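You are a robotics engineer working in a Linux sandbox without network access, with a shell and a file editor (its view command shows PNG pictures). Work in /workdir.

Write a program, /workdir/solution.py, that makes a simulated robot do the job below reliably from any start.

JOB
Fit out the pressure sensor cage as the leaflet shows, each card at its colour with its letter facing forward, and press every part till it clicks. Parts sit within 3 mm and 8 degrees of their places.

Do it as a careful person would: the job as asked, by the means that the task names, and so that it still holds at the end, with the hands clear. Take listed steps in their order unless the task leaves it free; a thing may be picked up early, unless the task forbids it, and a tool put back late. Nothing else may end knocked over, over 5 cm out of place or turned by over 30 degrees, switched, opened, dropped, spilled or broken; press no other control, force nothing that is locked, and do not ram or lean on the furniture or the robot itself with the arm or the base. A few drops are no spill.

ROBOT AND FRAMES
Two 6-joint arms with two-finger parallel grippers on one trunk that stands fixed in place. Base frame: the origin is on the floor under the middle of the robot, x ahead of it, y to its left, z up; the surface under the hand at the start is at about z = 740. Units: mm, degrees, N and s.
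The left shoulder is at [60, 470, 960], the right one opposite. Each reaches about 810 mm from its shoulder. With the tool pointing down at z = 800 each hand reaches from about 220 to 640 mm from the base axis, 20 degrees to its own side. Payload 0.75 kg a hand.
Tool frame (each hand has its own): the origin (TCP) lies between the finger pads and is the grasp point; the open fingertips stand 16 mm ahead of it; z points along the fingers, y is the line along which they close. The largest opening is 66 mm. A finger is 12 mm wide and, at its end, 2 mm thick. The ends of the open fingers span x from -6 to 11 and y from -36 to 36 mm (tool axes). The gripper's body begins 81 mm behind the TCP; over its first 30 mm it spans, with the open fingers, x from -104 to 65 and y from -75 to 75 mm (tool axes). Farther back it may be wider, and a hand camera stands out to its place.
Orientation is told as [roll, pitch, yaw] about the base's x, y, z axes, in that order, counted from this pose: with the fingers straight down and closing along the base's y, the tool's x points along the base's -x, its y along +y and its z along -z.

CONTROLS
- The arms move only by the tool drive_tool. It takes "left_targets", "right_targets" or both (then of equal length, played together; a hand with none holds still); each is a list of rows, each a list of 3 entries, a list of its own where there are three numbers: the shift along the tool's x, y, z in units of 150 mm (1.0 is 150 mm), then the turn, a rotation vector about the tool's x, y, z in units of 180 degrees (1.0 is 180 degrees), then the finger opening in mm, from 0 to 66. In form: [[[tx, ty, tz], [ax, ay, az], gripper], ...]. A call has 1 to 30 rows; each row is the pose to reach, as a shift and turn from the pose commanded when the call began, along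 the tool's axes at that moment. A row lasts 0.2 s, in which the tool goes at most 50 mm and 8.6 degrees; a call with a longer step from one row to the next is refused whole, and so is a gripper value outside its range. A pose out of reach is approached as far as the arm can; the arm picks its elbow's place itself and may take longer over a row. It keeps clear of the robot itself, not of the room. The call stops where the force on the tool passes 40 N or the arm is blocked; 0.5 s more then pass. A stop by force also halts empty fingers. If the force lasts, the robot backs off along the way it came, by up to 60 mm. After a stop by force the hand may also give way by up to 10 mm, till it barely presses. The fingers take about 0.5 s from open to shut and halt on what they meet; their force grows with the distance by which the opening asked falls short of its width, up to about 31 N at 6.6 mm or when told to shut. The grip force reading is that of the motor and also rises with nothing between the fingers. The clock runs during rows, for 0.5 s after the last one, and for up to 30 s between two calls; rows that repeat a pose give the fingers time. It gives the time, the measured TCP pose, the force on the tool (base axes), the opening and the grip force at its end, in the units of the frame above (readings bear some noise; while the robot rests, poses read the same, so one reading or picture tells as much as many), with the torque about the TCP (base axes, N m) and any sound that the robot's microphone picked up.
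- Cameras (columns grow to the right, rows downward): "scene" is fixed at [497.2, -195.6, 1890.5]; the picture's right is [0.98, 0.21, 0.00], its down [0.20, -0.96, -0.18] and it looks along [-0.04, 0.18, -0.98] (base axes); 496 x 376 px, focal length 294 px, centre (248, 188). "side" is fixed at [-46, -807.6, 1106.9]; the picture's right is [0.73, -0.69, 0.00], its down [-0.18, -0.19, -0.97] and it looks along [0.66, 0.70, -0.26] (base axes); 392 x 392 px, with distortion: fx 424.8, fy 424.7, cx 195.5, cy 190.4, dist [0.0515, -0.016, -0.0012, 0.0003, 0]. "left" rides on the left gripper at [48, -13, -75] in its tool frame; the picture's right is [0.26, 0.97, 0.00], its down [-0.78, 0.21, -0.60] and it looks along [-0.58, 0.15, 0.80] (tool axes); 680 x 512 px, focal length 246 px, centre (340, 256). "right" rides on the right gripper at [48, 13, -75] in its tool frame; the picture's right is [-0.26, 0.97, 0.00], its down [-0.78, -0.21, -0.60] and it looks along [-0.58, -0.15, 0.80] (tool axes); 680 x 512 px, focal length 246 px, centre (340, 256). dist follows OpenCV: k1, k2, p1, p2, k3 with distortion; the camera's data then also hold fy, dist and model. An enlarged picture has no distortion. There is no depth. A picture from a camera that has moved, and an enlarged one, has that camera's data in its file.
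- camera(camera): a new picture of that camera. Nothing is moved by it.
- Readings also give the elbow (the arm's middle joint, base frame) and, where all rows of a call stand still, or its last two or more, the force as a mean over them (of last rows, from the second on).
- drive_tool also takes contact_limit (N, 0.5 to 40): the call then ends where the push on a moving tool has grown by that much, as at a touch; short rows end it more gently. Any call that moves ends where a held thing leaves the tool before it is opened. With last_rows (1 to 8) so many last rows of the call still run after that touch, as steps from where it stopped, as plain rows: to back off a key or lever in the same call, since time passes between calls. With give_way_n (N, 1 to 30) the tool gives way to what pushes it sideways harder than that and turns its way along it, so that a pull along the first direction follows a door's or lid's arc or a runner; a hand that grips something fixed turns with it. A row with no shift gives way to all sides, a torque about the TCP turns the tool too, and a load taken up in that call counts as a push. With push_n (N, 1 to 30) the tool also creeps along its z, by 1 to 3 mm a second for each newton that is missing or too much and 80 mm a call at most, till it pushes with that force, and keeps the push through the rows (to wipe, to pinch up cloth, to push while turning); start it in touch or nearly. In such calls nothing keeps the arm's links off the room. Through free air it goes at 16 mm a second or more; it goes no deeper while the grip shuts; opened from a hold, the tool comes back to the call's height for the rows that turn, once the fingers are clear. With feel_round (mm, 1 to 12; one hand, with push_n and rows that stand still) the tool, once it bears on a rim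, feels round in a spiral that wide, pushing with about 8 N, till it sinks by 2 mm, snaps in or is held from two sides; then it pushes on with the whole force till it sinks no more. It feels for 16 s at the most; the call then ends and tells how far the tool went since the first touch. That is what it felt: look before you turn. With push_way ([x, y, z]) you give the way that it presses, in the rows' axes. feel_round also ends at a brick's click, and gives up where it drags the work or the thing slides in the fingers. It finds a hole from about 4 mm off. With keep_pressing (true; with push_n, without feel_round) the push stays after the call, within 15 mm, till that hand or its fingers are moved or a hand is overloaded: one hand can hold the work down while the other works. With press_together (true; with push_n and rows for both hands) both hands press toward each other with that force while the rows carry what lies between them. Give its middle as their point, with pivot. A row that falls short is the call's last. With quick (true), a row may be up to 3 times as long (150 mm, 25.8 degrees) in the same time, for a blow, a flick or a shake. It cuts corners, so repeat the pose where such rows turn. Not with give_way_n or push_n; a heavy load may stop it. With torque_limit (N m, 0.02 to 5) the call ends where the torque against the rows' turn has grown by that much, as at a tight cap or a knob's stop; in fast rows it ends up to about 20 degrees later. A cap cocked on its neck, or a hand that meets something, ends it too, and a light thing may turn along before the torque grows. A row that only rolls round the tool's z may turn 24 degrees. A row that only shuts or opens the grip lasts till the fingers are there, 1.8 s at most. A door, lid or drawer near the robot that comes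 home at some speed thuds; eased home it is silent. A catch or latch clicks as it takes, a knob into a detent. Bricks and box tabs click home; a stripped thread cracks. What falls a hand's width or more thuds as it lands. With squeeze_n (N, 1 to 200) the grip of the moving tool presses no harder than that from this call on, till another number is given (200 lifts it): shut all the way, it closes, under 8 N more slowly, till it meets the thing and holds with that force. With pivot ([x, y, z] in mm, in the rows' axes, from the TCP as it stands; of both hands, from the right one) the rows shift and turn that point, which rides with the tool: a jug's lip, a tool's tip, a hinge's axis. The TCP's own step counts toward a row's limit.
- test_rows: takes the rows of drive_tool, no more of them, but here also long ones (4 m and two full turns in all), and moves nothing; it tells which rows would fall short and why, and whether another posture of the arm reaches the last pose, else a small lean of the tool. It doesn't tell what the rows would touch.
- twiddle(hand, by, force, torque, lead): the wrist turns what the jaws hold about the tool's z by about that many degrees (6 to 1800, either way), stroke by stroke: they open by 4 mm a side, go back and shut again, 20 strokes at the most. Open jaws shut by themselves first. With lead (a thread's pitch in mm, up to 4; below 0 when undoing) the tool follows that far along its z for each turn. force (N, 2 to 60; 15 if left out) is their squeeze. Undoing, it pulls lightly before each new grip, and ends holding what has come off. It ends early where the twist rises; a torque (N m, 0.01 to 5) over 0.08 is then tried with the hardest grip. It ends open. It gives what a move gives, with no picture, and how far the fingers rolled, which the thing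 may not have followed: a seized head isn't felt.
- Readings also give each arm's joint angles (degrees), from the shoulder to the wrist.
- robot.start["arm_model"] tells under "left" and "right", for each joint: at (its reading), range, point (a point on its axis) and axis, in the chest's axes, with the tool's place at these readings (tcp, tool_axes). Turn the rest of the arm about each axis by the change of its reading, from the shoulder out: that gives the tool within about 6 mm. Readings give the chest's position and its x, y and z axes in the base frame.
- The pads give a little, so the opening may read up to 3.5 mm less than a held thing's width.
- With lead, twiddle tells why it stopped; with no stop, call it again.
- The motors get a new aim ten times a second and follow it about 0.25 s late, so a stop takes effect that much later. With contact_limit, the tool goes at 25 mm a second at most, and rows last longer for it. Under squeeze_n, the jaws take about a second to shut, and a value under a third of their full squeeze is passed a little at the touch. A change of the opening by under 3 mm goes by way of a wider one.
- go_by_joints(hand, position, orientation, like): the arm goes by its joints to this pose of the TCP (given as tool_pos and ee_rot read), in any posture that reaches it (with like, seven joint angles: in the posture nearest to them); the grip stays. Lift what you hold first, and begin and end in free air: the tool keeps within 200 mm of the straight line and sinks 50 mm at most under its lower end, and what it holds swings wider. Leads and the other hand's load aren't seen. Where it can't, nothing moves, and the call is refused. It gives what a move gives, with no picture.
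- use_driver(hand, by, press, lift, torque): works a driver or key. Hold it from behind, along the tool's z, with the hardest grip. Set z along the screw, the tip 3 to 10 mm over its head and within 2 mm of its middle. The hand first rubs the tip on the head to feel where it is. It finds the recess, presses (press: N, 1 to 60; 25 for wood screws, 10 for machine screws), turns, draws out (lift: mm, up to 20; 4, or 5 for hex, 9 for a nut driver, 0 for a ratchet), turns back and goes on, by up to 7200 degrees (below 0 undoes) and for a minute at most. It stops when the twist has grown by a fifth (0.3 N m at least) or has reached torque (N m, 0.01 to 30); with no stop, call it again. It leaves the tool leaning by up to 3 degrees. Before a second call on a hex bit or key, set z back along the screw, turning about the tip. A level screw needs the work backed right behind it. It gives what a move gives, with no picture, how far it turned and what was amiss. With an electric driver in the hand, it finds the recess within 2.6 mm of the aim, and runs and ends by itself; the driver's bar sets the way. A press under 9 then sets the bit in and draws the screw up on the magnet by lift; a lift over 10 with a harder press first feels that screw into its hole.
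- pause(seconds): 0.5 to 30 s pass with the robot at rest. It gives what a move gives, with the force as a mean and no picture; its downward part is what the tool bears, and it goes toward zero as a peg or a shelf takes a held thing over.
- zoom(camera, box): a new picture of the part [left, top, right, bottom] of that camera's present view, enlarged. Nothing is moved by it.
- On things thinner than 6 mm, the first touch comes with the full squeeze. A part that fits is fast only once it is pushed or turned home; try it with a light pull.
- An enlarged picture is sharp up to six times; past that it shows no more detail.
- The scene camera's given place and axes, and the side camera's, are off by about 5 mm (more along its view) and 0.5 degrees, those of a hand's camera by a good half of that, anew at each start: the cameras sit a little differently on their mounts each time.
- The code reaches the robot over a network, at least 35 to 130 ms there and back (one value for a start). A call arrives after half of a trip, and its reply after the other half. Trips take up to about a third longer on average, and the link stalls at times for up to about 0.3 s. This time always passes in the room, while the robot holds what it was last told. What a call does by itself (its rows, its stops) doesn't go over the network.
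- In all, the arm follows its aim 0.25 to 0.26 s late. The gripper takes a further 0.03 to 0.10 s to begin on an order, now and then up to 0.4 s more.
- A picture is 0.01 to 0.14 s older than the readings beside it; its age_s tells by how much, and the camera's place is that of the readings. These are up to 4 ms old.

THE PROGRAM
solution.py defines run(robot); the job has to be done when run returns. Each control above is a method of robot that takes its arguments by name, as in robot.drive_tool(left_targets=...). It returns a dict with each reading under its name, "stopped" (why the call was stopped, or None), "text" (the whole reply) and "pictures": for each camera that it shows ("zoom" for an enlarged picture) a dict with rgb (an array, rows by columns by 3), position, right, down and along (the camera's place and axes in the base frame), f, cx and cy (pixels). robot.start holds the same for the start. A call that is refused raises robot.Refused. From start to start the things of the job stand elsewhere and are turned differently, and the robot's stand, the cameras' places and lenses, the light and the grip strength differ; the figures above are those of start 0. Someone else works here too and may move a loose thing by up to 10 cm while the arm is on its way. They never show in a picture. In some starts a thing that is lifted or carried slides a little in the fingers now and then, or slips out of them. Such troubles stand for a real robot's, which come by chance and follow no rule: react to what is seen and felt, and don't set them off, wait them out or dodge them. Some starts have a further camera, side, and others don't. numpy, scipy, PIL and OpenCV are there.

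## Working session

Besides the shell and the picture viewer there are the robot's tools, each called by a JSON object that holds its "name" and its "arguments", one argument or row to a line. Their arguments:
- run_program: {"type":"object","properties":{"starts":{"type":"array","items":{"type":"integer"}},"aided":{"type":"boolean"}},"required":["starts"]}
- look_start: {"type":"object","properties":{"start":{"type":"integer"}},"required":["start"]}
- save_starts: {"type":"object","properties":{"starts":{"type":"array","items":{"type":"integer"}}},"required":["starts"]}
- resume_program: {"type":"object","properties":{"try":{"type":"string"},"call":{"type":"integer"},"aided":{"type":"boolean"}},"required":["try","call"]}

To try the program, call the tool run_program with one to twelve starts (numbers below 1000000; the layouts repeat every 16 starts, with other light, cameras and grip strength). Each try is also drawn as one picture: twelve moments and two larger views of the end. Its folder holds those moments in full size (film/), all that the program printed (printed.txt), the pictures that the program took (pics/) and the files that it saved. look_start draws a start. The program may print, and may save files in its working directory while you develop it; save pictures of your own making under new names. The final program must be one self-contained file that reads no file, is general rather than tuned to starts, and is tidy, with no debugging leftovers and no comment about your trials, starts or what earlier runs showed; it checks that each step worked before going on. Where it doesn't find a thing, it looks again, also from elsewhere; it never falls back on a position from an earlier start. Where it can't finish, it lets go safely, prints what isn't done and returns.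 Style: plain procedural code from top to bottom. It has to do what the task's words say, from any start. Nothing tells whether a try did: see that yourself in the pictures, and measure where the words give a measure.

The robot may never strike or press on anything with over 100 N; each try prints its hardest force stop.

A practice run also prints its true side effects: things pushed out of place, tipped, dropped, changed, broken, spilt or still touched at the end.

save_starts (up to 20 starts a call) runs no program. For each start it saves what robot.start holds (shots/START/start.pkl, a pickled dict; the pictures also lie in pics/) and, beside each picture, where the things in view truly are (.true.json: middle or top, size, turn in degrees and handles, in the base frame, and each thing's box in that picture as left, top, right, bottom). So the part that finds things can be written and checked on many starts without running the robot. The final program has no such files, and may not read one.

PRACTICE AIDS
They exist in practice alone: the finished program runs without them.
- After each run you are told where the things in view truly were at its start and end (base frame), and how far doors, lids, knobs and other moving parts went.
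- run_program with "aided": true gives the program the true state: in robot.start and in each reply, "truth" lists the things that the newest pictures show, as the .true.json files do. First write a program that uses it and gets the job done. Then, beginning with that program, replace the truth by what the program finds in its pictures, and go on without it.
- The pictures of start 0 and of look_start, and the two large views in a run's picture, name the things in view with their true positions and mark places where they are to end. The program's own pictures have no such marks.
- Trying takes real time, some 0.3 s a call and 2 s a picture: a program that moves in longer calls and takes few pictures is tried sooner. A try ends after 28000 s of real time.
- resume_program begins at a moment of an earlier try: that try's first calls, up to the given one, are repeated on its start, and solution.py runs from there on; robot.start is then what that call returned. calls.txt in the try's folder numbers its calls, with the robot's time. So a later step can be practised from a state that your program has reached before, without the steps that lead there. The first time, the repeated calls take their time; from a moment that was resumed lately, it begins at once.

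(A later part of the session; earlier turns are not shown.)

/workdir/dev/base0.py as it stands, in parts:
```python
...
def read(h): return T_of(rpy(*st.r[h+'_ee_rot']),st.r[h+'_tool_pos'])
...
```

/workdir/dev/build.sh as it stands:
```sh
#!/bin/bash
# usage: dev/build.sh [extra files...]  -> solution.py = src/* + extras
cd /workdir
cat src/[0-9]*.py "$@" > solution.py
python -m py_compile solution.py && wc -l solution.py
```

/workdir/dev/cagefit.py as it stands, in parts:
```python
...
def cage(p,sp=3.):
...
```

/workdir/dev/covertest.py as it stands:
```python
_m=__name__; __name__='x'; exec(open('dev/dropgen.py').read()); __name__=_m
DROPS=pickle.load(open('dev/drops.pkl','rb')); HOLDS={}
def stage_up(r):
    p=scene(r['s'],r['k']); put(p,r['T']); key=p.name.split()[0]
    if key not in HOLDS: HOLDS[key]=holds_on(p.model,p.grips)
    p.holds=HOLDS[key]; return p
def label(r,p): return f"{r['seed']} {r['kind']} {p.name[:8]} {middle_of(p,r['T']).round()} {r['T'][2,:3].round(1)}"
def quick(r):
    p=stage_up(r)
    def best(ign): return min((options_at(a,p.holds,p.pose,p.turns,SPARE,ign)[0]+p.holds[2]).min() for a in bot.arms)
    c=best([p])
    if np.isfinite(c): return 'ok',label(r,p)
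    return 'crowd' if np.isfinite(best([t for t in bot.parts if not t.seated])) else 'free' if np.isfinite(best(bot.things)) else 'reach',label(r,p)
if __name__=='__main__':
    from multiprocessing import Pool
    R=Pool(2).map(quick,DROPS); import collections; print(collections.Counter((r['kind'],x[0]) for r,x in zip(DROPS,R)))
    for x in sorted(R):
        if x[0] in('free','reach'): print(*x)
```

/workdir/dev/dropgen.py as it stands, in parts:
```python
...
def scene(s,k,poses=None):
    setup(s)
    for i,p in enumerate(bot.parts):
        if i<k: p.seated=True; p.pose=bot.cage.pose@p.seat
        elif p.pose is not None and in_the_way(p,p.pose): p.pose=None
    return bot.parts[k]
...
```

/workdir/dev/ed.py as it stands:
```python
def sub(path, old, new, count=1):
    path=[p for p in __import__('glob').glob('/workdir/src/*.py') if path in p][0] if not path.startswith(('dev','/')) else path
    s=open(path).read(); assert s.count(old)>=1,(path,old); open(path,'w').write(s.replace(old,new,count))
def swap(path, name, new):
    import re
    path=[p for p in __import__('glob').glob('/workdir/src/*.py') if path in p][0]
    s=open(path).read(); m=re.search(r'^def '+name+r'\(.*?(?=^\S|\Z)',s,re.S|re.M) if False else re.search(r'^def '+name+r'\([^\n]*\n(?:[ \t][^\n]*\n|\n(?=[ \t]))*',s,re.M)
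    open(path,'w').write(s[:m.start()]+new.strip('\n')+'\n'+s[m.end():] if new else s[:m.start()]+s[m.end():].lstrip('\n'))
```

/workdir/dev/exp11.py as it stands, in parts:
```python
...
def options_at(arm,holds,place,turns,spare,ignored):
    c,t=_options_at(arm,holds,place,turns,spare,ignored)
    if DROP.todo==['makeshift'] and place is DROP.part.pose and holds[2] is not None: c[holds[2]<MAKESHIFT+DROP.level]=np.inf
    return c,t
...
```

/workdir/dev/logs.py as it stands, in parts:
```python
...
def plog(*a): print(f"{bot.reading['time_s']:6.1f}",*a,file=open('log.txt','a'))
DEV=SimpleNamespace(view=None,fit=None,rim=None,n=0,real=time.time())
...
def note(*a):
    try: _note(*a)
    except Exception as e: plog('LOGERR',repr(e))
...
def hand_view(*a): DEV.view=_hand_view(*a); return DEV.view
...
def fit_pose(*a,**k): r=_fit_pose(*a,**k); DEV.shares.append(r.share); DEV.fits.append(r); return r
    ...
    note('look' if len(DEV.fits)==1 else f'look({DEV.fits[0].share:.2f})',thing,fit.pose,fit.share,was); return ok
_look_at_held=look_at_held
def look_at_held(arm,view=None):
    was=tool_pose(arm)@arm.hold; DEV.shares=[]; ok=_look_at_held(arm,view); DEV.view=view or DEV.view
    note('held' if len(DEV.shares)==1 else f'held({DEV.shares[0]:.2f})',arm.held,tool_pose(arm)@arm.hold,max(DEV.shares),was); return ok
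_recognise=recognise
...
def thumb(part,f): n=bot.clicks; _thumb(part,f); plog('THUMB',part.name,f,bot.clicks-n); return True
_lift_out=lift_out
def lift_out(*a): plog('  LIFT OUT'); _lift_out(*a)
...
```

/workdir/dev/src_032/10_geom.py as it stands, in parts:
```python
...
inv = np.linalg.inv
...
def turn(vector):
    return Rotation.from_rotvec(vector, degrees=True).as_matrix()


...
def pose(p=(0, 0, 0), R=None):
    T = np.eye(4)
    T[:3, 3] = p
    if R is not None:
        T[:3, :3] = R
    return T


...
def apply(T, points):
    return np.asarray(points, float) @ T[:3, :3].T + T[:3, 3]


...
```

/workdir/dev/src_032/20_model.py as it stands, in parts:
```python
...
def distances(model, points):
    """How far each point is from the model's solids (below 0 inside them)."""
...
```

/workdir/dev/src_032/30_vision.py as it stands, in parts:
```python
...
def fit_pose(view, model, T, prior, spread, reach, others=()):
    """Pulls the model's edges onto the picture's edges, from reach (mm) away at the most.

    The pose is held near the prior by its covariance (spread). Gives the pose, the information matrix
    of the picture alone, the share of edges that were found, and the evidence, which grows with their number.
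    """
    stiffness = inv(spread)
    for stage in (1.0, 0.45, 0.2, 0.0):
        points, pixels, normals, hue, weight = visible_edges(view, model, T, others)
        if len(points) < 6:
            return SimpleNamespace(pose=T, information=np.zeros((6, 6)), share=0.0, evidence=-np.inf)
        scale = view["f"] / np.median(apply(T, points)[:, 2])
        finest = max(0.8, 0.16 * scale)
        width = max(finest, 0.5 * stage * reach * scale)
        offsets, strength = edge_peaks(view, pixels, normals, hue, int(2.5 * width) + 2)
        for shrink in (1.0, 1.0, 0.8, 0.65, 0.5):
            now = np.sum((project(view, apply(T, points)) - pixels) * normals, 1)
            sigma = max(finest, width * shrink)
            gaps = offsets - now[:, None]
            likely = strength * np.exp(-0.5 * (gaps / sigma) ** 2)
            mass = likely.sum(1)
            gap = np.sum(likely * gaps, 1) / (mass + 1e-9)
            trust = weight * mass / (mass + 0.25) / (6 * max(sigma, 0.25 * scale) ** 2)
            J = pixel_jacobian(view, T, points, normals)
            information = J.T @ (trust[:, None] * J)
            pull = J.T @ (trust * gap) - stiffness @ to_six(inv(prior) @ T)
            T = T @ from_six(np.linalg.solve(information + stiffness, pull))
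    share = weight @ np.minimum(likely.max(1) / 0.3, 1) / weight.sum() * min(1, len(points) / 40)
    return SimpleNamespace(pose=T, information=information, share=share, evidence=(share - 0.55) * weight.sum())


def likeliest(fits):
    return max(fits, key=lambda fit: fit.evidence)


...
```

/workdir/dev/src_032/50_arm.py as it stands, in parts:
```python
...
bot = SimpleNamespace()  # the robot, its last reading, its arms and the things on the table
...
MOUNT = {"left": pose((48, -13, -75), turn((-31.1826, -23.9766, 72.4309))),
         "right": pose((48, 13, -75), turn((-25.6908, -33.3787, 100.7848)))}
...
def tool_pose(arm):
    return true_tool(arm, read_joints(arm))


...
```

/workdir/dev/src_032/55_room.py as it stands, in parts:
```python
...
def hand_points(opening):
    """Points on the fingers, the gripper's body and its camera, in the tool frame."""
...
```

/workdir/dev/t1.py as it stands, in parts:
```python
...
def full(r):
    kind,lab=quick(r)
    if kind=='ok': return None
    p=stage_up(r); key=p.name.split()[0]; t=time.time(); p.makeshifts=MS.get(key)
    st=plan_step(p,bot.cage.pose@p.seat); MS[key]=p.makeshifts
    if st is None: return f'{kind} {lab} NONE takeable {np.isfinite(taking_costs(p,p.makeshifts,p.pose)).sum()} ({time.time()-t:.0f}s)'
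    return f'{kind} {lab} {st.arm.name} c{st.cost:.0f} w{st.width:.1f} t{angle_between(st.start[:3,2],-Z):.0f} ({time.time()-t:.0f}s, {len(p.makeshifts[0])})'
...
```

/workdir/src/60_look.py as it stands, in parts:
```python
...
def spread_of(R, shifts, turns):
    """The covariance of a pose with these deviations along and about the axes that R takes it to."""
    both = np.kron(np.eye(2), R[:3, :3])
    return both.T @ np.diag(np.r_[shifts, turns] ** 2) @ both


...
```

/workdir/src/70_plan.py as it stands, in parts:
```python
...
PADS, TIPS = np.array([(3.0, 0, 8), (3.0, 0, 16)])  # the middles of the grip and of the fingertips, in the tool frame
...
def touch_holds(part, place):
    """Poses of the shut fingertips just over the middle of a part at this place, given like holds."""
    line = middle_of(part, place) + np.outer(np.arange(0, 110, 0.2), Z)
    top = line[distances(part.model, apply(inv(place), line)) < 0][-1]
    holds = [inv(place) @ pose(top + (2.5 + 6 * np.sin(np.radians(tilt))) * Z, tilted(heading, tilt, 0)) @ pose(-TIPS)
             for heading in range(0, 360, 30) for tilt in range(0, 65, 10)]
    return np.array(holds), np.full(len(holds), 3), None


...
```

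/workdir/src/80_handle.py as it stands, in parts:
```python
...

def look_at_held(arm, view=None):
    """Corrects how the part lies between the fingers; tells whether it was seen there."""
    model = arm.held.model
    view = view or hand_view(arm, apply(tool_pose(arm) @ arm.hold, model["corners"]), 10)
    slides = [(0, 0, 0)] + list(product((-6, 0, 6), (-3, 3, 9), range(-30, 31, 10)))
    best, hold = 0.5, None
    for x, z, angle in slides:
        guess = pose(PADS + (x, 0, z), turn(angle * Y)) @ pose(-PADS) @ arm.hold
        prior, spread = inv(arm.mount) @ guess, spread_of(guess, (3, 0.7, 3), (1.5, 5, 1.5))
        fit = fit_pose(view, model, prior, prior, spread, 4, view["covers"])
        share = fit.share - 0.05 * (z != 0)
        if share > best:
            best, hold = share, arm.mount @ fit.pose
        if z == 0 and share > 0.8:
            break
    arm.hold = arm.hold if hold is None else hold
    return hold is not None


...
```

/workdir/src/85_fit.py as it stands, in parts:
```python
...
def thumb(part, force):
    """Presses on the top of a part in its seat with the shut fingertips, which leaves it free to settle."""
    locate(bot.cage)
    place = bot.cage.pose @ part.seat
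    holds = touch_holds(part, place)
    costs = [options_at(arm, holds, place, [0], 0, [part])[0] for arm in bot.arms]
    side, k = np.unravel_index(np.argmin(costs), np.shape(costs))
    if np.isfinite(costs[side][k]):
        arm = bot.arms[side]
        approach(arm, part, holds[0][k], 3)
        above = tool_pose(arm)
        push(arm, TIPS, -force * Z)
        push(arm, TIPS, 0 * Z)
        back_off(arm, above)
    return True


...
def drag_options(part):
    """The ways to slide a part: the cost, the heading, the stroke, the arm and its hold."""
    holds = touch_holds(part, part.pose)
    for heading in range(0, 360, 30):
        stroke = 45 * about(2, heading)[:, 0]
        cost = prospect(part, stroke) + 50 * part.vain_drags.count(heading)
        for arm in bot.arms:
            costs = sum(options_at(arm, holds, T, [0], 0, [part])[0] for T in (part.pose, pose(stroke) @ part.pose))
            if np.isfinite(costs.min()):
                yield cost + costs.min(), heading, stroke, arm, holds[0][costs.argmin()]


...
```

```bash
cd /workdir; export OMP_NUM_THREADS=1
python - <<'E'
exec(open('dev/ed.py').read())
swap('80_','look_at_held','''
def look_at_held(arm, view=None):
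    """Corrects how the part lies between the fingers, where it may have slid; tells whether it was seen there."""
    def fit_from(x, z, angle):
        guess = pose(PADS + (x, 0, z), turn(angle * Y)) @ pose(-PADS) @ arm.hold
        prior = inv(arm.mount) @ guess
        return fit_pose(view, model, prior, prior, spread_of(guess, (3, 0.7, 3), (1.5, 5, 1.5)), 4, view["covers"])

    model = arm.held.model
    view = view or hand_view(arm, apply(tool_pose(arm) @ arm.hold, model["corners"]), 10)
    fit = fit_from(0, 0, 0)
    if fit.share < 0.9:
        slid = likeliest(fit_from(*slide) for slide in product((-6, 0, 6), (-3, 3, 9), range(-30, 31, 10)))
        fit = slid if slid.evidence - 0.05 * slid.weight > fit.evidence else fit
    arm.hold = arm.mount @ fit.pose if fit.share > 0.5 else arm.hold
    return fit.share > 0.5
''')
sub('30_','information=np.zeros((6, 6)), share=0.0, evidence=-np.inf)','information=np.zeros((6, 6)), share=0.0, weight=0.0, evidence=-np.inf)')
sub('30_','''    share = weight @ np.minimum(likely.max(1) / 0.3, 1) / weight.sum() * min(1, len(points) / 40)
    return SimpleNamespace(pose=T, information=information, share=share, evidence=(share - 0.55) * weight.sum())''','''    total = weight.sum()
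    share = weight @ np.minimum(likely.max(1) / 0.3, 1) / total * min(1, len(points) / 40)
    return SimpleNamespace(pose=T, information=information, share=share, weight=total, evidence=(share - 0.55) * total)''')
sub('30_','''    of the picture alone, the share of edges that were found, and the evidence, which grows with their number.''','''    of the picture alone, the share of edges that were found, their weight, and the evidence, which grows with both.''')
sub('70_','''    return np.array(holds), np.full(len(holds), 3), None
''','''    clear = [distances(part.model, apply(T, hand_points(3))).min() > 0.5 for T in holds]
    return np.array(holds), np.full(len(holds), 3), np.where(clear, 0, np.inf)
''')
sub('85_','costs = [options_at(arm, holds, place, [0], 0, [part])[0] for arm in bot.arms]','costs = [holds[2] + options_at(arm, holds, place, [0], 0, [part])[0] for arm in bot.arms]')
sub('85_','costs = sum(options_at(arm, holds, T, [0], 0, [part])[0] for T in (part.pose, pose(stroke) @ part.pose))','costs = holds[2] + sum(options_at(arm, holds, pose(shift) @ part.pose, [0], 0, [part])[0] for shift in (0 * X, stroke))')
sub('dev/logs.py',"note('held' if len(DEV.shares)==1 else f'held({DEV.shares[0]:.2f})'","note('held' if DEV.shares[0]>.8 else f'held({DEV.shares[0]:.2f})'")
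sub('dev/logs.py',"_lift_out=lift_out","""_drag=drag
def drag(part): a=part.last; plog('DRAG',part.name); _drag(part); plog('DRAGGED',(part.last-a).round())
_measure_mount=measure_mount
def measure_mount(arm,pic): r=_measure_mount(arm,pic); plog('mount',arm.name,r,(arm.mount-MOUNT[arm.name])[:3,3]); return r
_lift_out=lift_out""")
E
cat > dev/t2.py <<'E'
_m0=__name__; __name__='x'; exec(open('dev/covertest.py').read()); __name__=_m0
for k in range(12):
    p=scene(0,k+1 if k<11 else 11); bot.parts[11].pose=bot.cage.pose@bot.parts[11].seat if k==11 else bot.parts[11].pose; p=bot.parts[k]; place=bot.cage.pose@p.seat; H=touch_holds(p,place)
    c=[H[2]+options_at(a,H,place,[0],0,[p])[0] for a in bot.arms]; print(p.name,np.isfinite(H[2]).sum(),np.min(c).round(1))
E
python dev/t2.py; dev/build.sh dev/logs.py
```

```text
red card 64 0.0
yellow card 64 0.0
green card 64 0.0
blue card 64 0.0
black card 84 0.0
lock bar 84 0.2
filter of the red card 84 0.0
filter of the yellow card 84 0.0
filter of the green card 84 0.0
filter of the blue card 84 0.0
terminal block 84 0.0
fuse carrier 84 0.0
2171 solution.py
```

{"name": "run_program", "arguments": {
  "starts": [101,102,103,104,105,106,107,108,109,110,111,114]
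}}

```text
start 101: the program ran to its end; ended at 857 s after 614 calls; force stops 0; side effects: none; picture: runs/034_start101/film.png
truly, at the start (base frame, mm): sensor cage middle [585.0, -53.0, 766.0], turned -89.0 degrees; red sensor card middle [588.0, 320.0, 785.0], turned -90.0 degrees; yellow sensor card middle [588.0, 220.0, 785.0], turned -90.0 degrees; green sensor card middle [588.0, 370.0, 785.0], turned -90.0 degrees; blue sensor card middle [588.0, 270.0, 785.0], turned -90.0 degrees; black controller card middle [611.0, 167.0, 781.0], turned -93.0 degrees; lock bar middle [715.0, -412.0, 764.0], turned -26.0 degrees; line filter middle [428.0, -264.0, 757.0], turned -179.0 degrees; line filter middle [482.0, -241.0, 765.0], turned -149.0 degrees; line filter middle [489.0, -339.0, 765.0], turned 143.0 degrees; line filter middle [598.0, -532.0, 757.0], turned -175.0 degrees; terminal block middle [581.0, -361.0, 766.0], turned 169.0 degrees; fuse carrier middle [549.0, -466.0, 765.0], turned 141.0 degrees; parts board middle [585.0, -349.0, 753.0], turned -90.0 degrees; parts board middle [578.0, 270.0, 750.0], turned -90.0 degrees
truly, at the end (base frame, mm): sensor cage middle [577.0, -55.0, 766.0], turned -96.0 degrees; red sensor card middle [590.0, 14.0, 791.0], turned -96.0 degrees; yellow sensor card middle [586.0, -19.0, 791.0], turned -95.0 degrees; green sensor card middle [583.0, -52.0, 791.0], turned -96.0 degrees; blue sensor card middle [580.0, -85.0, 791.0], turned -96.0 degrees; black controller card middle [576.0, -122.0, 787.0], turned -96.0 degrees; lock bar middle [558.0, -54.0, 797.0], turned -96.0 degrees; line filter middle [598.0, -21.0, 837.0], turned -139.0 degrees; line filter middle [602.0, 12.0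, 837.0], turned -112.0 degrees; line filter middle [595.0, -53.0, 837.0], turned -166.0 degrees; line filter middle [592.0, -86.0, 837.0], turned -126.0 degrees; terminal block middle [595.0, 63.0, 772.0], turned -96.0 degrees; fuse carrier middle [570.0, -175.0, 773.0], turned -118.0 degrees
Not done: a fitted part was heard to come loose.

start 102: the program ran to its end; ended at 712 s after 475 calls; force stops 0; side effects: none; picture: runs/034_start102/film.png
truly, at the start (base frame, mm): sensor cage middle [580.0, -49.0, 766.0], turned -92.0 degrees; red sensor card middle [588.0, 320.0, 785.0], turned -90.0 degrees; yellow sensor card middle [588.0, 220.0, 785.0], turned -90.0 degrees; green sensor card middle [588.0, 370.0, 785.0], turned -90.0 degrees; blue sensor card middle [588.0, 270.0, 785.0], turned -90.0 degrees; black controller card middle [576.0, 168.0, 781.0], turned -90.0 degrees; lock bar middle [565.0, -351.0, 765.0], turned 173.0 degrees; line filter middle [520.0, -241.0, 765.0], turned 35.0 degrees; line filter middle [514.0, -547.0, 757.0], turned -45.0 degrees; line filter middle [743.0, -331.0, 757.0], turned 141.0 degrees; line filter middle [346.0, -281.0, 757.0], turned 177.0 degrees; terminal block middle [466.0, -194.0, 748.0], turned 139.0 degrees; fuse carrier middle [385.0, -289.0, 749.0], turned -87.0 degrees; parts board middle [578.0, 270.0, 750.0], turned -90.0 degrees; parts board middle [578.0, -350.0, 753.0], turned -90.0 degrees
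truly, at the end (base frame, mm): sensor cage middle [583.0, -64.0, 766.0], turned -92.0 degrees; red sensor card middle [591.0, 5.0, 791.0], turned -92.0 degrees; yellow sensor card middle [590.0, -28.0, 791.0], turned -92.0 degrees; green sensor card middle [589.0, -61.0, 791.0], turned -92.0 degrees; blue sensor card middle [588.0, -94.0, 791.0], turned -92.0 degrees; black controller card middle [586.0, -130.0, 788.0], turned -92.0 degrees; lock bar middle [565.0, -64.0, 798.0], turned -92.0 degrees; line filter middle [603.0, 4.0, 837.0], turned 76.0 degrees; line filter middle [600.0, -94.0, 837.0], turned 25.0 degrees; line filter middle [601.0, -63.0, 837.0], turned -99.0 degrees; line filter middle [602.0, -28.0, 837.0], turned -137.0 degrees; terminal block middle [593.0, 55.0, 772.0], turned -92.0 degrees; fuse carrier middle [584.0, -185.0, 773.0], turned 29.0 degrees
All parts are fitted and have clicked.

start 103: the program ran to its end; ended at 851 s after 585 calls; force stops 0; side effects: none; picture: runs/034_start103/film.png
truly, at the start (base frame, mm): sensor cage middle [581.0, -33.0, 766.0], turned -83.0 degrees; red sensor card middle [583.0, 330.0, 785.0], turned -91.0 degrees; yellow sensor card middle [581.0, 230.0, 785.0], turned -91.0 degrees; green sensor card middle [583.0, 380.0, 785.0], turned -91.0 degrees; blue sensor card middle [582.0, 280.0, 785.0], turned -91.0 degrees; black controller card middle [652.0, 191.0, 781.0], turned 88.0 degrees; lock bar middle [500.0, -341.0, 765.0], turned 178.0 degrees; line filter middle [599.0, -295.0, 765.0], turned 25.0 degrees; line filter middle [408.0, -386.0, 757.0], turned -137.0 degrees; line filter middle [603.0, -493.0, 757.0], turned -74.0 degrees; line filter middle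 [697.0, -502.0, 757.0], turned -59.0 degrees; terminal block middle [766.0, -337.0, 758.0], turned -60.0 degrees; fuse carrier middle [575.0, -245.0, 765.0], turned 159.0 degrees; parts board middle [578.0, -350.0, 753.0], turned -90.0 degrees
truly, at the end (base frame, mm): sensor cage middle [576.0, -28.0, 766.0], turned -92.0 degrees; red sensor card middle [584.0, 41.0, 791.0], turned -92.0 degrees; yellow sensor card middle [583.0, 9.0, 791.0], turned -91.0 degrees; green sensor card middle [582.0, -25.0, 791.0], turned -92.0 degrees; blue sensor card middle [581.0, -58.0, 791.0], turned -91.0 degrees; black controller card middle [580.0, -94.0, 787.0], turned -92.0 degrees; lock bar middle [558.0, -28.0, 798.0], turned -92.0 degrees; line filter middle [596.0, 41.0, 837.0], turned 64.0 degrees; line filter middle [593.0, -58.0, 837.0], turned -101.0 degrees; line filter middle [594.0, -26.0, 837.0], turned -114.0 degrees; line filter middle [595.0, 9.0, 837.0], turned 32.0 degrees; terminal block middle [585.0, 92.0, 772.0], turned -91.0 degrees; fuse carrier middle [578.0, -148.0, 773.0], turned -136.0 degrees
Trouble: the black card slipped.
All parts are fitted and have clicked.

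start 104: the program ran to its end; ended at 876 s after 565 calls; force stops 0; side effects: none; picture: runs/034_start104/film.png
truly, at the start (base frame, mm): sensor cage middle [584.0, 46.0, 766.0], turned -93.0 degrees; red sensor card middle [588.0, 420.0, 785.0], turned -90.0 degrees; yellow sensor card middle [588.0, 320.0, 785.0], turned -90.0 degrees; green sensor card middle [588.0, 470.0, 785.0], turned -90.0 degrees; blue sensor card middle [588.0, 370.0, 785.0], turned -90.0 degrees; black controller card middle [667.0, 269.0, 781.0], turned 75.0 degrees; lock bar middle [729.0, -272.0, 762.0], turned -58.0 degrees; line filter middle [533.0, -362.0, 765.0], turned 100.0 degrees; line filter middle [654.0, -428.0, 757.0], turned 122.0 degrees; line filter middle [553.0, -437.0, 757.0], turned 113.0 degrees; line filter middle [413.0, -230.0, 757.0], turned -143.0 degrees; terminal block middle [512.0, -229.0, 766.0], turned -139.0 degrees; fuse carrier middle [611.0, -374.0, 765.0], turned 97.0 degrees; parts board middle [578.0, -250.0, 753.0], turned -90.0 degrees; parts board middle [578.0, 370.0, 750.0], turned -90.0 degrees
truly, at the end (base frame, mm): sensor cage middle [583.0, 39.0, 766.0], turned -88.0 degrees; red sensor card middle [585.0, 108.0, 791.0], turned -88.0 degrees; yellow sensor card middle [587.0, 75.0, 791.0], turned -88.0 degrees; green sensor card middle [588.0, 43.0, 791.0], turned -88.0 degrees; blue sensor card middle [590.0, 10.0, 791.0], turned -87.0 degrees; black controller card middle [591.0, -27.0, 787.0], turned -87.0 degrees; lock bar middle [564.0, 38.0, 798.0], turned -88.0 degrees; line filter middle [599.0, 75.0, 837.0], turned 141.0 degrees; line filter middle [600.0, 43.0, 837.0], turned 176.0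 degrees; line filter middle [602.0, 10.0, 837.0], turned 167.0 degrees; line filter middle [597.0, 108.0, 837.0], turned 88.0 degrees; terminal block middle [583.0, 159.0, 772.0], turned -87.0 degrees; fuse carrier middle [593.0, -81.0, 774.0], turned -160.0 degrees
All parts are fitted and have clicked.

start 105: the program ran to its end; ended at 955 s after 640 calls; force stops 0; side effects: none; picture: runs/034_start105/film.png
truly, at the start (base frame, mm): sensor cage middle [578.0, 10.0, 766.0], turned -90.0 degrees; red sensor card middle [575.0, 373.0, 785.0], turned -92.0 degrees; yellow sensor card middle [572.0, 273.0, 785.0], turned -92.0 degrees; green sensor card middle [576.0, 423.0, 785.0], turned -92.0 degrees; blue sensor card middle [574.0, 323.0, 785.0], turned -92.0 degrees; black controller card middle [628.0, 206.0, 781.0], turned 152.0 degrees; lock bar middle [412.0, -435.0, 757.0], turned -18.0 degrees; line filter middle [516.0, -185.0, 765.0], turned 50.0 degrees; line filter middle [397.0, -196.0, 757.0], turned -122.0 degrees; line filter middle [541.0, -295.0, 765.0], turned 173.0 degrees; line filter middle [690.0, -292.0, 765.0], turned -177.0 degrees; terminal block middle [726.0, -398.0, 756.0], turned -109.0 degrees; fuse carrier middle [489.0, -141.0, 757.0], turned 20.0 degrees; parts board middle [578.0, -300.0, 753.0], turned -90.0 degrees; parts board middle [564.0, 323.0, 750.0], turned -92.0 degrees
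truly, at the end (base frame, mm): sensor cage middle [569.0, 79.0, 766.0], turned -50.0 degrees; red sensor card middle [528.0, 136.0, 791.0], turned -50.0 degrees; yellow sensor card middle [550.0, 111.0, 791.0], turned -50.0 degrees; green sensor card middle [571.0, 86.0, 791.0], turned -50.0 degrees; blue sensor card middle [592.0, 60.0, 791.0], turned -50.0 degrees; black controller card middle [616.0, 32.0, 787.0], turned -50.0 degrees; lock bar middle [555.0, 67.0, 798.0], turned 130.0 degrees; line filter middle [538.0, 143.0, 837.0], turned -152.0 degrees; line filter middle [601.0, 68.0, 837.0], turned -49.0 degrees; line filter middle [559.0, 118.0, 837.0], turned -108.0 degrees; line filter middle [580.0, 94.0, 837.0], turned -83.0 degrees; terminal block middle [496.0, 174.0, 772.0], turned -49.0 degrees; fuse carrier middle [651.0, -9.0, 773.0], turned 158.0 degrees
Trouble: the fingers missed the filter of the red card.
Trouble: there is no way to push the cage.
Trouble: there is no way to push the cage.
Trouble: there is no way to push the cage.
Not done: the cage is not back where it stood.

start 106: the program ran to its end; ended at 772 s after 529 calls; force stops 0; side effects: none; picture: runs/034_start106/film.png
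truly, at the start (base frame, mm): sensor cage middle [582.0, 13.0, 766.0], turned -91.0 degrees; red sensor card middle [588.0, 370.0, 785.0], turned -90.0 degrees; yellow sensor card middle [588.0, 270.0, 785.0], turned -90.0 degrees; green sensor card middle [588.0, 420.0, 785.0], turned -90.0 degrees; blue sensor card middle [588.0, 320.0, 785.0], turned -90.0 degrees; black controller card middle [678.0, 252.0, 781.0], turned -172.0 degrees; lock bar middle [658.0, -300.0, 765.0], turned -90.0 degrees; line filter middle [696.0, -351.0, 765.0], turned 45.0 degrees; line filter middle [486.0, -139.0, 757.0], turned -23.0 degrees; line filter middle [462.0, -207.0, 765.0], turned 90.0 degrees; line filter middle [365.0, -156.0, 757.0], turned -123.0 degrees; terminal block middle [495.0, -404.0, 766.0], turned -90.0 degrees; fuse carrier middle [545.0, -467.0, 757.0], turned -77.0 degrees
truly, at the end (base frame, mm): sensor cage middle [583.0, 49.0, 766.0], turned -77.0 degrees; red sensor card middle [572.0, 118.0, 792.0], turned -77.0 degrees; yellow sensor card middle [580.0, 87.0, 791.0], turned -77.0 degrees; green sensor card middle [587.0, 54.0, 791.0], turned -78.0 degrees; blue sensor card middle [594.0, 22.0, 791.0], turned -78.0 degrees; black controller card middle [602.0, -14.0, 787.0], turned -77.0 degrees; lock bar middle [565.0, 45.0, 798.0], turned -77.0 degrees; line filter middle [599.0, 57.0, 837.0], turned 103.0 degrees; line filter middle [592.0, 89.0, 837.0], turned 38.0 degrees; line filter middle [584.0, 121.0, 838.0], turned 115.0 degrees; line filter middle [606.0, 24.0, 837.0], turned -80.0 degrees; terminal block middle [562.0, 168.0, 772.0], turned 102.0 degrees; fuse carrier middle [614.0, -67.0, 773.0], turned 65.0 degrees
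All parts are fitted and have clicked.

start 107: the program ran to its end; ended at 945 s after 670 calls; force stops 0; side effects: none; picture: runs/034_start107/film.png
truly, at the start (base frame, mm): sensor cage middle [584.0, 18.0, 766.0], turned -88.0 degrees; red sensor card middle [587.0, 364.0, 785.0], turned -89.0 degrees; yellow sensor card middle [589.0, 264.0, 785.0], turned -89.0 degrees; green sensor card middle [586.0, 414.0, 785.0], turned -89.0 degrees; blue sensor card middle [588.0, 314.0, 785.0], turned -89.0 degrees; black controller card middle [590.0, 212.0, 781.0], turned -89.0 degrees; lock bar middle [709.0, -242.0, 764.0], turned 180.0 degrees; line filter middle [469.0, -381.0, 765.0], turned -174.0 degrees; line filter middle [370.0, -139.0, 757.0], turned 178.0 degrees; line filter middle [576.0, -282.0, 765.0], turned 25.0 degrees; line filter middle [515.0, -491.0, 757.0], turned -60.0 degrees; terminal block middle [433.0, -111.0, 758.0], turned -133.0 degrees; fuse carrier middle [509.0, -305.0, 765.0], turned -27.0 degrees; parts board middle [578.0, 314.0, 750.0], turned -89.0 degrees; parts board middle [578.0, -300.0, 753.0], turned -90.0 degrees
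truly, at the end (base frame, mm): sensor cage middle [581.0, 31.0, 766.0], turned -88.0 degrees; red sensor card middle [584.0, 102.0, 791.0], turned -88.0 degrees; yellow sensor card middle [585.0, 68.0, 791.0], turned -88.0 degrees; green sensor card middle [586.0, 36.0, 791.0], turned -88.0 degrees; blue sensor card middle [587.0, 2.0, 791.0], turned -88.0 degrees; black controller card middle [588.0, -34.0, 787.0], turned -88.0 degrees; lock bar middle [562.0, 31.0, 798.0], turned -88.0 degrees; line filter middle [596.0, 102.0, 837.0], turned -120.0 degrees; line filter middle [599.0, 2.0, 837.0], turned -150.0 degrees; line filter middle [597.0, 69.0, 837.0], turned 49.0 degrees; line filter middle [598.0, 36.0, 837.0], turned 5.0 degrees; terminal block middle [582.0, 152.0, 772.0], turned 92.0 degrees; fuse carrier middle [590.0, -88.0, 773.0], turned 63.0 degrees
Trouble: the filter of the blue card is not where it was.
All parts are fitted and have clicked.

start 108: the program ran to its end; ended at 765 s after 529 calls; force stops 0; side effects: none; picture: runs/034_start108/film.png
truly, at the start (base frame, mm): sensor cage middle [580.0, -59.0, 766.0], turned -85.0 degrees; red sensor card middle [588.0, 320.0, 785.0], turned -90.0 degrees; yellow sensor card middle [588.0, 220.0, 785.0], turned -90.0 degrees; green sensor card middle [588.0, 370.0, 785.0], turned -90.0 degrees; blue sensor card middle [588.0, 270.0, 785.0], turned -90.0 degrees; black controller card middle [588.0, 168.0, 781.0], turned -90.0 degrees; lock bar middle [484.0, -239.0, 765.0], turned -4.0 degrees; line filter middle [689.0, -129.0, 757.0], turned -82.0 degrees; line filter middle [400.0, -156.0, 757.0], turned 148.0 degrees; line filter middle [557.0, -513.0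, 757.0], turned -150.0 degrees; line filter middle [490.0, -344.0, 765.0], turned 78.0 degrees; terminal block middle [778.0, -327.0, 758.0], turned 18.0 degrees; fuse carrier middle [608.0, -279.0, 765.0], turned -176.0 degrees; parts board middle [578.0, -350.0, 753.0], turned -90.0 degrees
truly, at the end (base frame, mm): sensor cage middle [575.0, -52.0, 766.0], turned -94.0 degrees; red sensor card middle [586.0, 18.0, 791.0], turned -95.0 degrees; yellow sensor card middle [583.0, -15.0, 791.0], turned -94.0 degrees; green sensor card middle [581.0, -49.0, 791.0], turned -94.0 degrees; blue sensor card middle [579.0, -81.0, 791.0], turned -94.0 degrees; black controller card middle [576.0, -118.0, 788.0], turned -94.0 degrees; lock bar middle [557.0, -51.0, 798.0], turned 86.0 degrees; line filter middle [593.0, -50.0, 837.0], turned 18.0 degrees; line filter middle [595.0, -16.0, 837.0], turned -170.0 degrees; line filter middle [591.0, -82.0, 837.0], turned -86.0 degrees; line filter middle [598.0, 17.0, 837.0], turned 128.0 degrees; terminal block middle [589.0, 67.0, 772.0], turned 86.0 degrees; fuse carrier middle [572.0, -172.0, 773.0], turned -89.0 degrees
All parts are fitted and have clicked.

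start 109: the program ran to its end; ended at 865 s after 566 calls; force stops 0; side effects: none; picture: runs/034_start109/film.png
truly, at the start (base frame, mm): sensor cage middle [578.0, -48.0, 766.0], turned -87.0 degrees; red sensor card middle [588.0, 320.0, 785.0], turned -90.0 degrees; yellow sensor card middle [588.0, 220.0, 785.0], turned -90.0 degrees; green sensor card middle [588.0, 370.0, 785.0], turned -90.0 degrees; blue sensor card middle [588.0, 270.0, 785.0], turned -90.0 degrees; black controller card middle [651.0, 149.0, 781.0], turned -144.0 degrees; lock bar middle [765.0, -421.0, 757.0], turned 90.0 degrees; line filter middle [686.0, -514.0, 757.0], turned 40.0 degrees; line filter middle [454.0, -107.0, 757.0], turned -8.0 degrees; line filter middle [604.0, -293.0, 765.0], turned -162.0 degrees; line filter middle [471.0, -367.0, 765.0], turned -49.0 degrees; terminal block middle [511.0, -241.0, 766.0], turned 104.0 degrees; fuse carrier middle [483.0, -214.0, 757.0], turned 158.0 degrees; parts board middle [577.0, -338.0, 753.0], turned -91.0 degrees; parts board middle [578.0, 270.0, 750.0], turned -90.0 degrees
truly, at the end (base frame, mm): sensor cage middle [578.0, -55.0, 766.0], turned -92.0 degrees; red sensor card middle [586.0, 15.0, 791.0], turned -92.0 degrees; yellow sensor card middle [585.0, -18.0, 791.0], turned -93.0 degrees; green sensor card middle [583.0, -51.0, 791.0], turned -92.0 degrees; blue sensor card middle [582.0, -84.0, 791.0], turned -93.0 degrees; black controller card middle [580.0, -121.0, 788.0], turned -92.0 degrees; lock bar middle [559.0, -54.0, 798.0], turned 87.0 degrees; line filter middle [597.0, -19.0, 837.0], turned 96.0 degrees; line filter middle [594.0, -85.0, 837.0], turned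 21.0 degrees; line filter middle [598.0, 15.0, 837.0], turned -112.0 degrees; line filter middle [595.0, -52.0, 837.0], turned 5.0 degrees; terminal block middle [588.0, 65.0, 772.0], turned -92.0 degrees; fuse carrier middle [578.0, -175.0, 773.0], turned 150.0 degrees
All parts are fitted and have clicked.

start 110: the program ran to its end; ended at 764 s after 574 calls; force stops 0; side effects: none; picture: runs/034_start110/film.png
truly, at the start (base frame, mm): sensor cage middle [577.0, -39.0, 766.0], turned -93.0 degrees; red sensor card middle [592.0, 329.0, 785.0], turned -91.0 degrees; yellow sensor card middle [590.0, 229.0, 785.0], turned -91.0 degrees; green sensor card middle [593.0, 379.0, 785.0], turned -91.0 degrees; blue sensor card middle [591.0, 279.0, 785.0], turned -91.0 degrees; black controller card middle [589.0, 177.0, 781.0], turned -91.0 degrees; lock bar middle [670.0, -436.0, 763.0], turned 125.0 degrees; line filter middle [467.0, -151.0, 757.0], turned -151.0 degrees; line filter middle [611.0, -284.0, 765.0], turned -62.0 degrees; line filter middle [558.0, -393.0, 765.0], turned 96.0 degrees; line filter middle [491.0, -272.0, 765.0], turned 170.0 degrees; terminal block middle [444.0, -257.0, 766.0], turned -9.0 degrees; fuse carrier middle [550.0, -281.0, 765.0], turned 67.0 degrees; parts board middle [531.0, -366.0, 753.0], turned -109.0 degrees
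truly, at the end (base frame, mm): sensor cage middle [571.0, -43.0, 766.0], turned -95.0 degrees; red sensor card middle [582.0, 26.0, 791.0], turned -94.0 degrees; yellow sensor card middle [579.0, -7.0, 791.0], turned -94.0 degrees; green sensor card middle [576.0, -39.0, 791.0], turned -95.0 degrees; blue sensor card middle [574.0, -73.0, 791.0], turned -95.0 degrees; black controller card middle [570.0, -109.0, 788.0], turned -94.0 degrees; lock bar middle [552.0, -41.0, 798.0], turned 85.0 degrees; line filter middle [586.0, -74.0, 837.0], turned -120.0 degrees; line filter middle [594.0, 26.0, 837.0], turned 4.0 degrees; line filter middle [588.0, -41.0, 837.0], turned 146.0 degrees; line filter middle [591.0, -8.0, 837.0], turned -140.0 degrees; terminal block middle [586.0, 76.0, 772.0], turned 86.0 degrees; fuse carrier middle [567.0, -163.0, 773.0], turned 141.0 degrees; parts board middle [531.0, -366.0, 753.0], turned -109.0 degrees
Trouble: the lock bar slipped.
All parts are fitted and have clicked.

start 111: the program ran to its end; ended at 848 s after 612 calls; force stops 0; side effects: none; picture: runs/034_start111/film.png
truly, at the start (base frame, mm): sensor cage middle [578.0, -40.0, 766.0], turned -90.0 degrees; red sensor card middle [588.0, 320.0, 785.0], turned -90.0 degrees; yellow sensor card middle [588.0, 220.0, 785.0], turned -90.0 degrees; green sensor card middle [588.0, 370.0, 785.0], turned -90.0 degrees; blue sensor card middle [588.0, 270.0, 785.0], turned -90.0 degrees; black controller card middle [588.0, 168.0, 781.0], turned -90.0 degrees; lock bar middle [753.0, -371.0, 762.0], turned 28.0 degrees; line filter middle [677.0, -177.0, 757.0], turned -145.0 degrees; line filter middle [476.0, -278.0, 765.0], turned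 -60.0 degrees; line filter middle [436.0, -445.0, 757.0], turned -167.0 degrees; line filter middle [572.0, -374.0, 765.0], turned -141.0 degrees; terminal block middle [614.0, -269.0, 766.0], turned -17.0 degrees; fuse carrier middle [545.0, -438.0, 765.0], turned 165.0 degrees; parts board middle [578.0, -350.0, 753.0], turned -90.0 degrees
truly, at the end (base frame, mm): sensor cage middle [579.0, -51.0, 766.0], turned -93.0 degrees; red sensor card middle [588.0, 19.0, 791.0], turned -93.0 degrees; yellow sensor card middle [586.0, -14.0, 791.0], turned -93.0 degrees; green sensor card middle [584.0, -47.0, 791.0], turned -93.0 degrees; blue sensor card middle [582.0, -81.0, 791.0], turned -93.0 degrees; black controller card middle [580.0, -117.0, 787.0], turned -93.0 degrees; lock bar middle [560.0, -50.0, 798.0], turned -93.0 degrees; line filter middle [594.0, -82.0, 837.0], turned -37.0 degrees; line filter middle [598.0, -15.0, 837.0], turned -24.0 degrees; line filter middle [596.0, -48.0, 837.0], turned -111.0 degrees; line filter middle [600.0, 18.0, 837.0], turned -93.0 degrees; terminal block middle [591.0, 69.0, 772.0], turned 87.0 degrees; fuse carrier middle [577.0, -171.0, 773.0], turned -88.0 degrees
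Trouble: the green card slipped.
Trouble: the green card slipped.
Trouble: the lock bar slipped.
All parts are fitted and have clicked.

start 114: the program ran to its end; ended at 1037 s after 723 calls; force stops 0; side effects: none; picture: runs/034_start114/film.png
truly, at the start (base frame, mm): sensor cage middle [583.0, -40.0, 766.0], turned -91.0 degrees; red sensor card middle [587.0, 314.0, 785.0], turned -87.0 degrees; yellow sensor card middle [592.0, 214.0, 785.0], turned -87.0 degrees; green sensor card middle [585.0, 364.0, 785.0], turned -87.0 degrees; blue sensor card middle [589.0, 264.0, 785.0], turned -87.0 degrees; black controller card middle [685.0, 164.0, 781.0], turned 11.0 degrees; lock bar middle [747.0, -362.0, 762.0], turned -52.0 degrees; line filter middle [400.0, -75.0, 757.0], turned -91.0 degrees; line filter middle [468.0, -326.0, 765.0], turned -89.0 degrees; line filter middle [354.0, -246.0, 757.0], turned 1.0 degrees; line filter middle [669.0, -519.0, 750.0], turned 1.0 degrees; terminal block middle [396.0, -1.0, 758.0], turned -77.0 degrees; fuse carrier middle [390.0, -248.0, 749.0], turned -91.0 degrees; parts board middle [578.0, -350.0, 753.0], turned -90.0 degrees; parts board middle [579.0, 263.0, 750.0], turned -87.0 degrees
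truly, at the end (base frame, mm): sensor cage middle [580.0, -78.0, 766.0], turned -103.0 degrees; red sensor card middle [601.0, -11.0, 791.0], turned -103.0 degrees; yellow sensor card middle [594.0, -43.0, 791.0], turned -103.0 degrees; green sensor card middle [586.0, -75.0, 791.0], turned -103.0 degrees; blue sensor card middle [579.0, -107.0, 791.0], turned -103.0 degrees; black controller card middle [571.0, -143.0, 787.0], turned -103.0 degrees; lock bar middle [562.0, -74.0, 798.0], turned -103.0 degrees; line filter middle [612.0, -14.0, 837.0], turned -85.0 degrees; line filter middle [598.0, -78.0, 837.0], turned -70.0 degrees; line filter middle [605.0, -46.0, 837.0], turned 38.0 degrees; line filter middle [591.0, -110.0, 837.0], turned -47.0 degrees; terminal block middle [612.0, 38.0, 772.0], turned -103.0 degrees; fuse carrier middle [559.0, -196.0, 773.0], turned -20.0 degrees
Trouble: the filter of the blue card is not where it was.
Not done: the cage is not back where it stood.
```

```bash
cd /workdir && wc -l src/*.py && cat src/88_cage.py
```

```text
   68 src/10_geom.py
  145 src/20_model.py
  138 src/30_vision.py
  190 src/40_parts.py
  236 src/50_arm.py
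  111 src/55_room.py
  166 src/60_look.py
  265 src/65_find.py
  158 src/70_plan.py
  174 src/80_handle.py
  229 src/85_fit.py
  116 src/88_cage.py
   75 src/90_job.py
 2071 total


# ---------------------------------------------------------------- moving the cage
# Where it stands, the hands reach the cage only at a slant, so it is drawn near for the work and pushed back after it.


def in_the_way(part, T):
    """Whether the part at T lies on the cage's way to the work place."""
    ends = [apply(bot.cage.pose, list(product((-80, 0), (-165, 165), [0]))),
            apply(bot.work, list(product((-90, 75), (-185, 185), [0])))]
    way = cv2.convexHull(np.vstack(ends)[:, :2].astype(np.float32))
    return any(cv2.pointPolygonTest(way, point, False) >= 0 for point in footprint(part, T)[::5, :2].tolist())


def clear_the_way():
    """Takes one part off the cage's way; tells whether the way was clear."""
    for part in bot.parts:
        if part.pose is not None and in_the_way(part, part.pose):
            locate(part)
            if in_the_way(part, part.pose) and move_aside(part, in_the_way):
                return False
    return True


def haul(arm, T):
    """Slides the cage with the hand till the tool is at the pose, making up for what the joints give."""
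    way, left, stalls = -unit(miss_of(arm, T, TIPS) * (1, 1, 0)), np.inf, 0
    push(arm, TIPS, 8 * way)
    for stride in [12, 12] + [30] * 20:
        q, miss = read_joints(arm), miss_of(arm, T, TIPS)
        before, left = left, -miss @ way
        stalls += before - left < 3
        if left < 8 or stalls > 3 or loose():
            break
        ahead = tool_of(arm, between(arm, q, joints_for(arm, T), min(1, stride / left)))
        step = joints_of(arm, pose(Z * (np.clip(miss[2], -3, 3) - miss[2])) @ ahead) - q
        if not drive(arm, list(np.linspace(arm.aim, arm.aim + step, 4)[1:]), free=False):
            break
    push(arm, TIPS, 0 * Z)


def near_enough(T, limit):
    return norm((bot.cage.pose - T)[:2, 3]) < limit and abs(wrap(yaw_of(bot.cage.pose) - yaw_of(T))) < 20


def cheapest_pull(holds, shares):
    """The arm, the hold on the cage, its width and the place that it reaches, at one of these shares of the way."""
    cage = bot.cage
    way = bot.work[:3, 3] - cage.pose[:3, 3]
    places = [flat_pose(*(cage.pose[:2, 3] + share * way[:2]), TABLE, (1 - share) * yaw_of(cage.pose)) for share in shares]
    costs = np.array([holds[2] + options_at(arm, holds, cage.pose, [0], SPARE, [])[0]
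                      + [30 * k + options_at(arm, holds, place, [0], SPARE, bot.things)[0] for k, place in enumerate(places)]
                      for arm in bot.arms])
    side, stop, k = np.unravel_index(costs.argmin(), costs.shape)
    return (bot.arms[side], holds[0][k], holds[1][k], places[stop]) if np.isfinite(costs.min()) else None


def plan_draw():
    """The cage is drawn by a divider; where these are too far, its farther end is first drawn a little by its pin."""
    cage = bot.cage
    points = product((-12, 5, 24), (53.5, 20.5, -12.5, -45.5), (28, 32))
    cage.holds = cage.holds or holds_on(cage.model, [((x, y, z), Y, 13.5, 0.3 * abs(y) + 3 * (z - 28)) for x, y, z in points])
    pins = [((PIN_X, y, 48.5), turn(angle * Z) @ Y, 6, -5 * y * cage.pose[0, 1])
            for y in (PIN_Y, -PIN_Y) for angle in range(-60, 61, 20)]
    pull = cheapest_pull(cage.holds, (1, 0.7, 0.4)) or cheapest_pull(holds_on(cage.model, pins), [0.15])
    if pull is None:
        put(cage, None)
        raise Trouble("there is no way to take hold of the cage")
    return pull


def draw_cage_near():
    """Draws the cage toward the work place; tells whether it is there."""
    cage = bot.cage
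    locate(cage)
    if near_enough(bot.work, 30):
        return True
    if not clear_the_way():
        return False
    arm, hold, width, place = plan_draw()
    grip(arm, cage, hold, width)
    hold = inv(cage.pose) @ tool_pose(arm)
    haul(arm, place @ hold)
    put(cage, level(tool_pose(arm) @ inv(hold)), sure=False)
    let_go(arm, RELEASE)
    return look_at(arm, cage, 25) and near_enough(bot.work, 30)


def plan_push(goal):
    """The arm and its holds, with the fingertips at the cage's front wall, at the beginning and at the end of the push."""
    holds = np.array([pose((-42, 0, 21), tilted(0, tilt, 0)) @ pose(-TIPS) for tilt in range(10, 60, 5)])
    options = holds, np.full(len(holds), 60), None
    costs = np.array([[options_at(arm, options, place, [0], 0, ignored)[0] for place, ignored in
                       ((bot.cage.pose, []), (goal, bot.things))] for arm in bot.arms])
    side = costs.min(2).sum(1).argmin()
    if not np.isfinite(costs[side].min(1).sum()):
        raise Trouble("there is no way to push the cage")
    return bot.arms[side], *holds[costs[side].argmin(1)]


def push_cage_back():
    """Pushes the cage back with the open fingertips on its front wall; tells whether it is where it stood."""
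    cage = bot.cage
    secure()
    locate(cage)
    if near_enough(bot.home, 35):
        return True
    way = (bot.home - cage.pose)[:2, 3]
    goal = flat_pose(*bot.home[:2, 3], TABLE, np.clip(np.degrees(np.arctan2(way[1], way[0])), -12, 12))
    arm, first, last = plan_push(goal)
    approach(arm, cage, first, 60)
    haul(arm, goal @ last)
    put(cage, flat_pose(*apply(tool_pose(arm), TIPS)[:2], TABLE, yaw_of(goal)) @ pose(38 * X), sure=False)
    move(arm, pose(-12 * X) @ tool_pose(arm), speed=60)
    back_off(arm)
    return look_at(arm, cage, 25) and near_enough(bot.home, 35)
```

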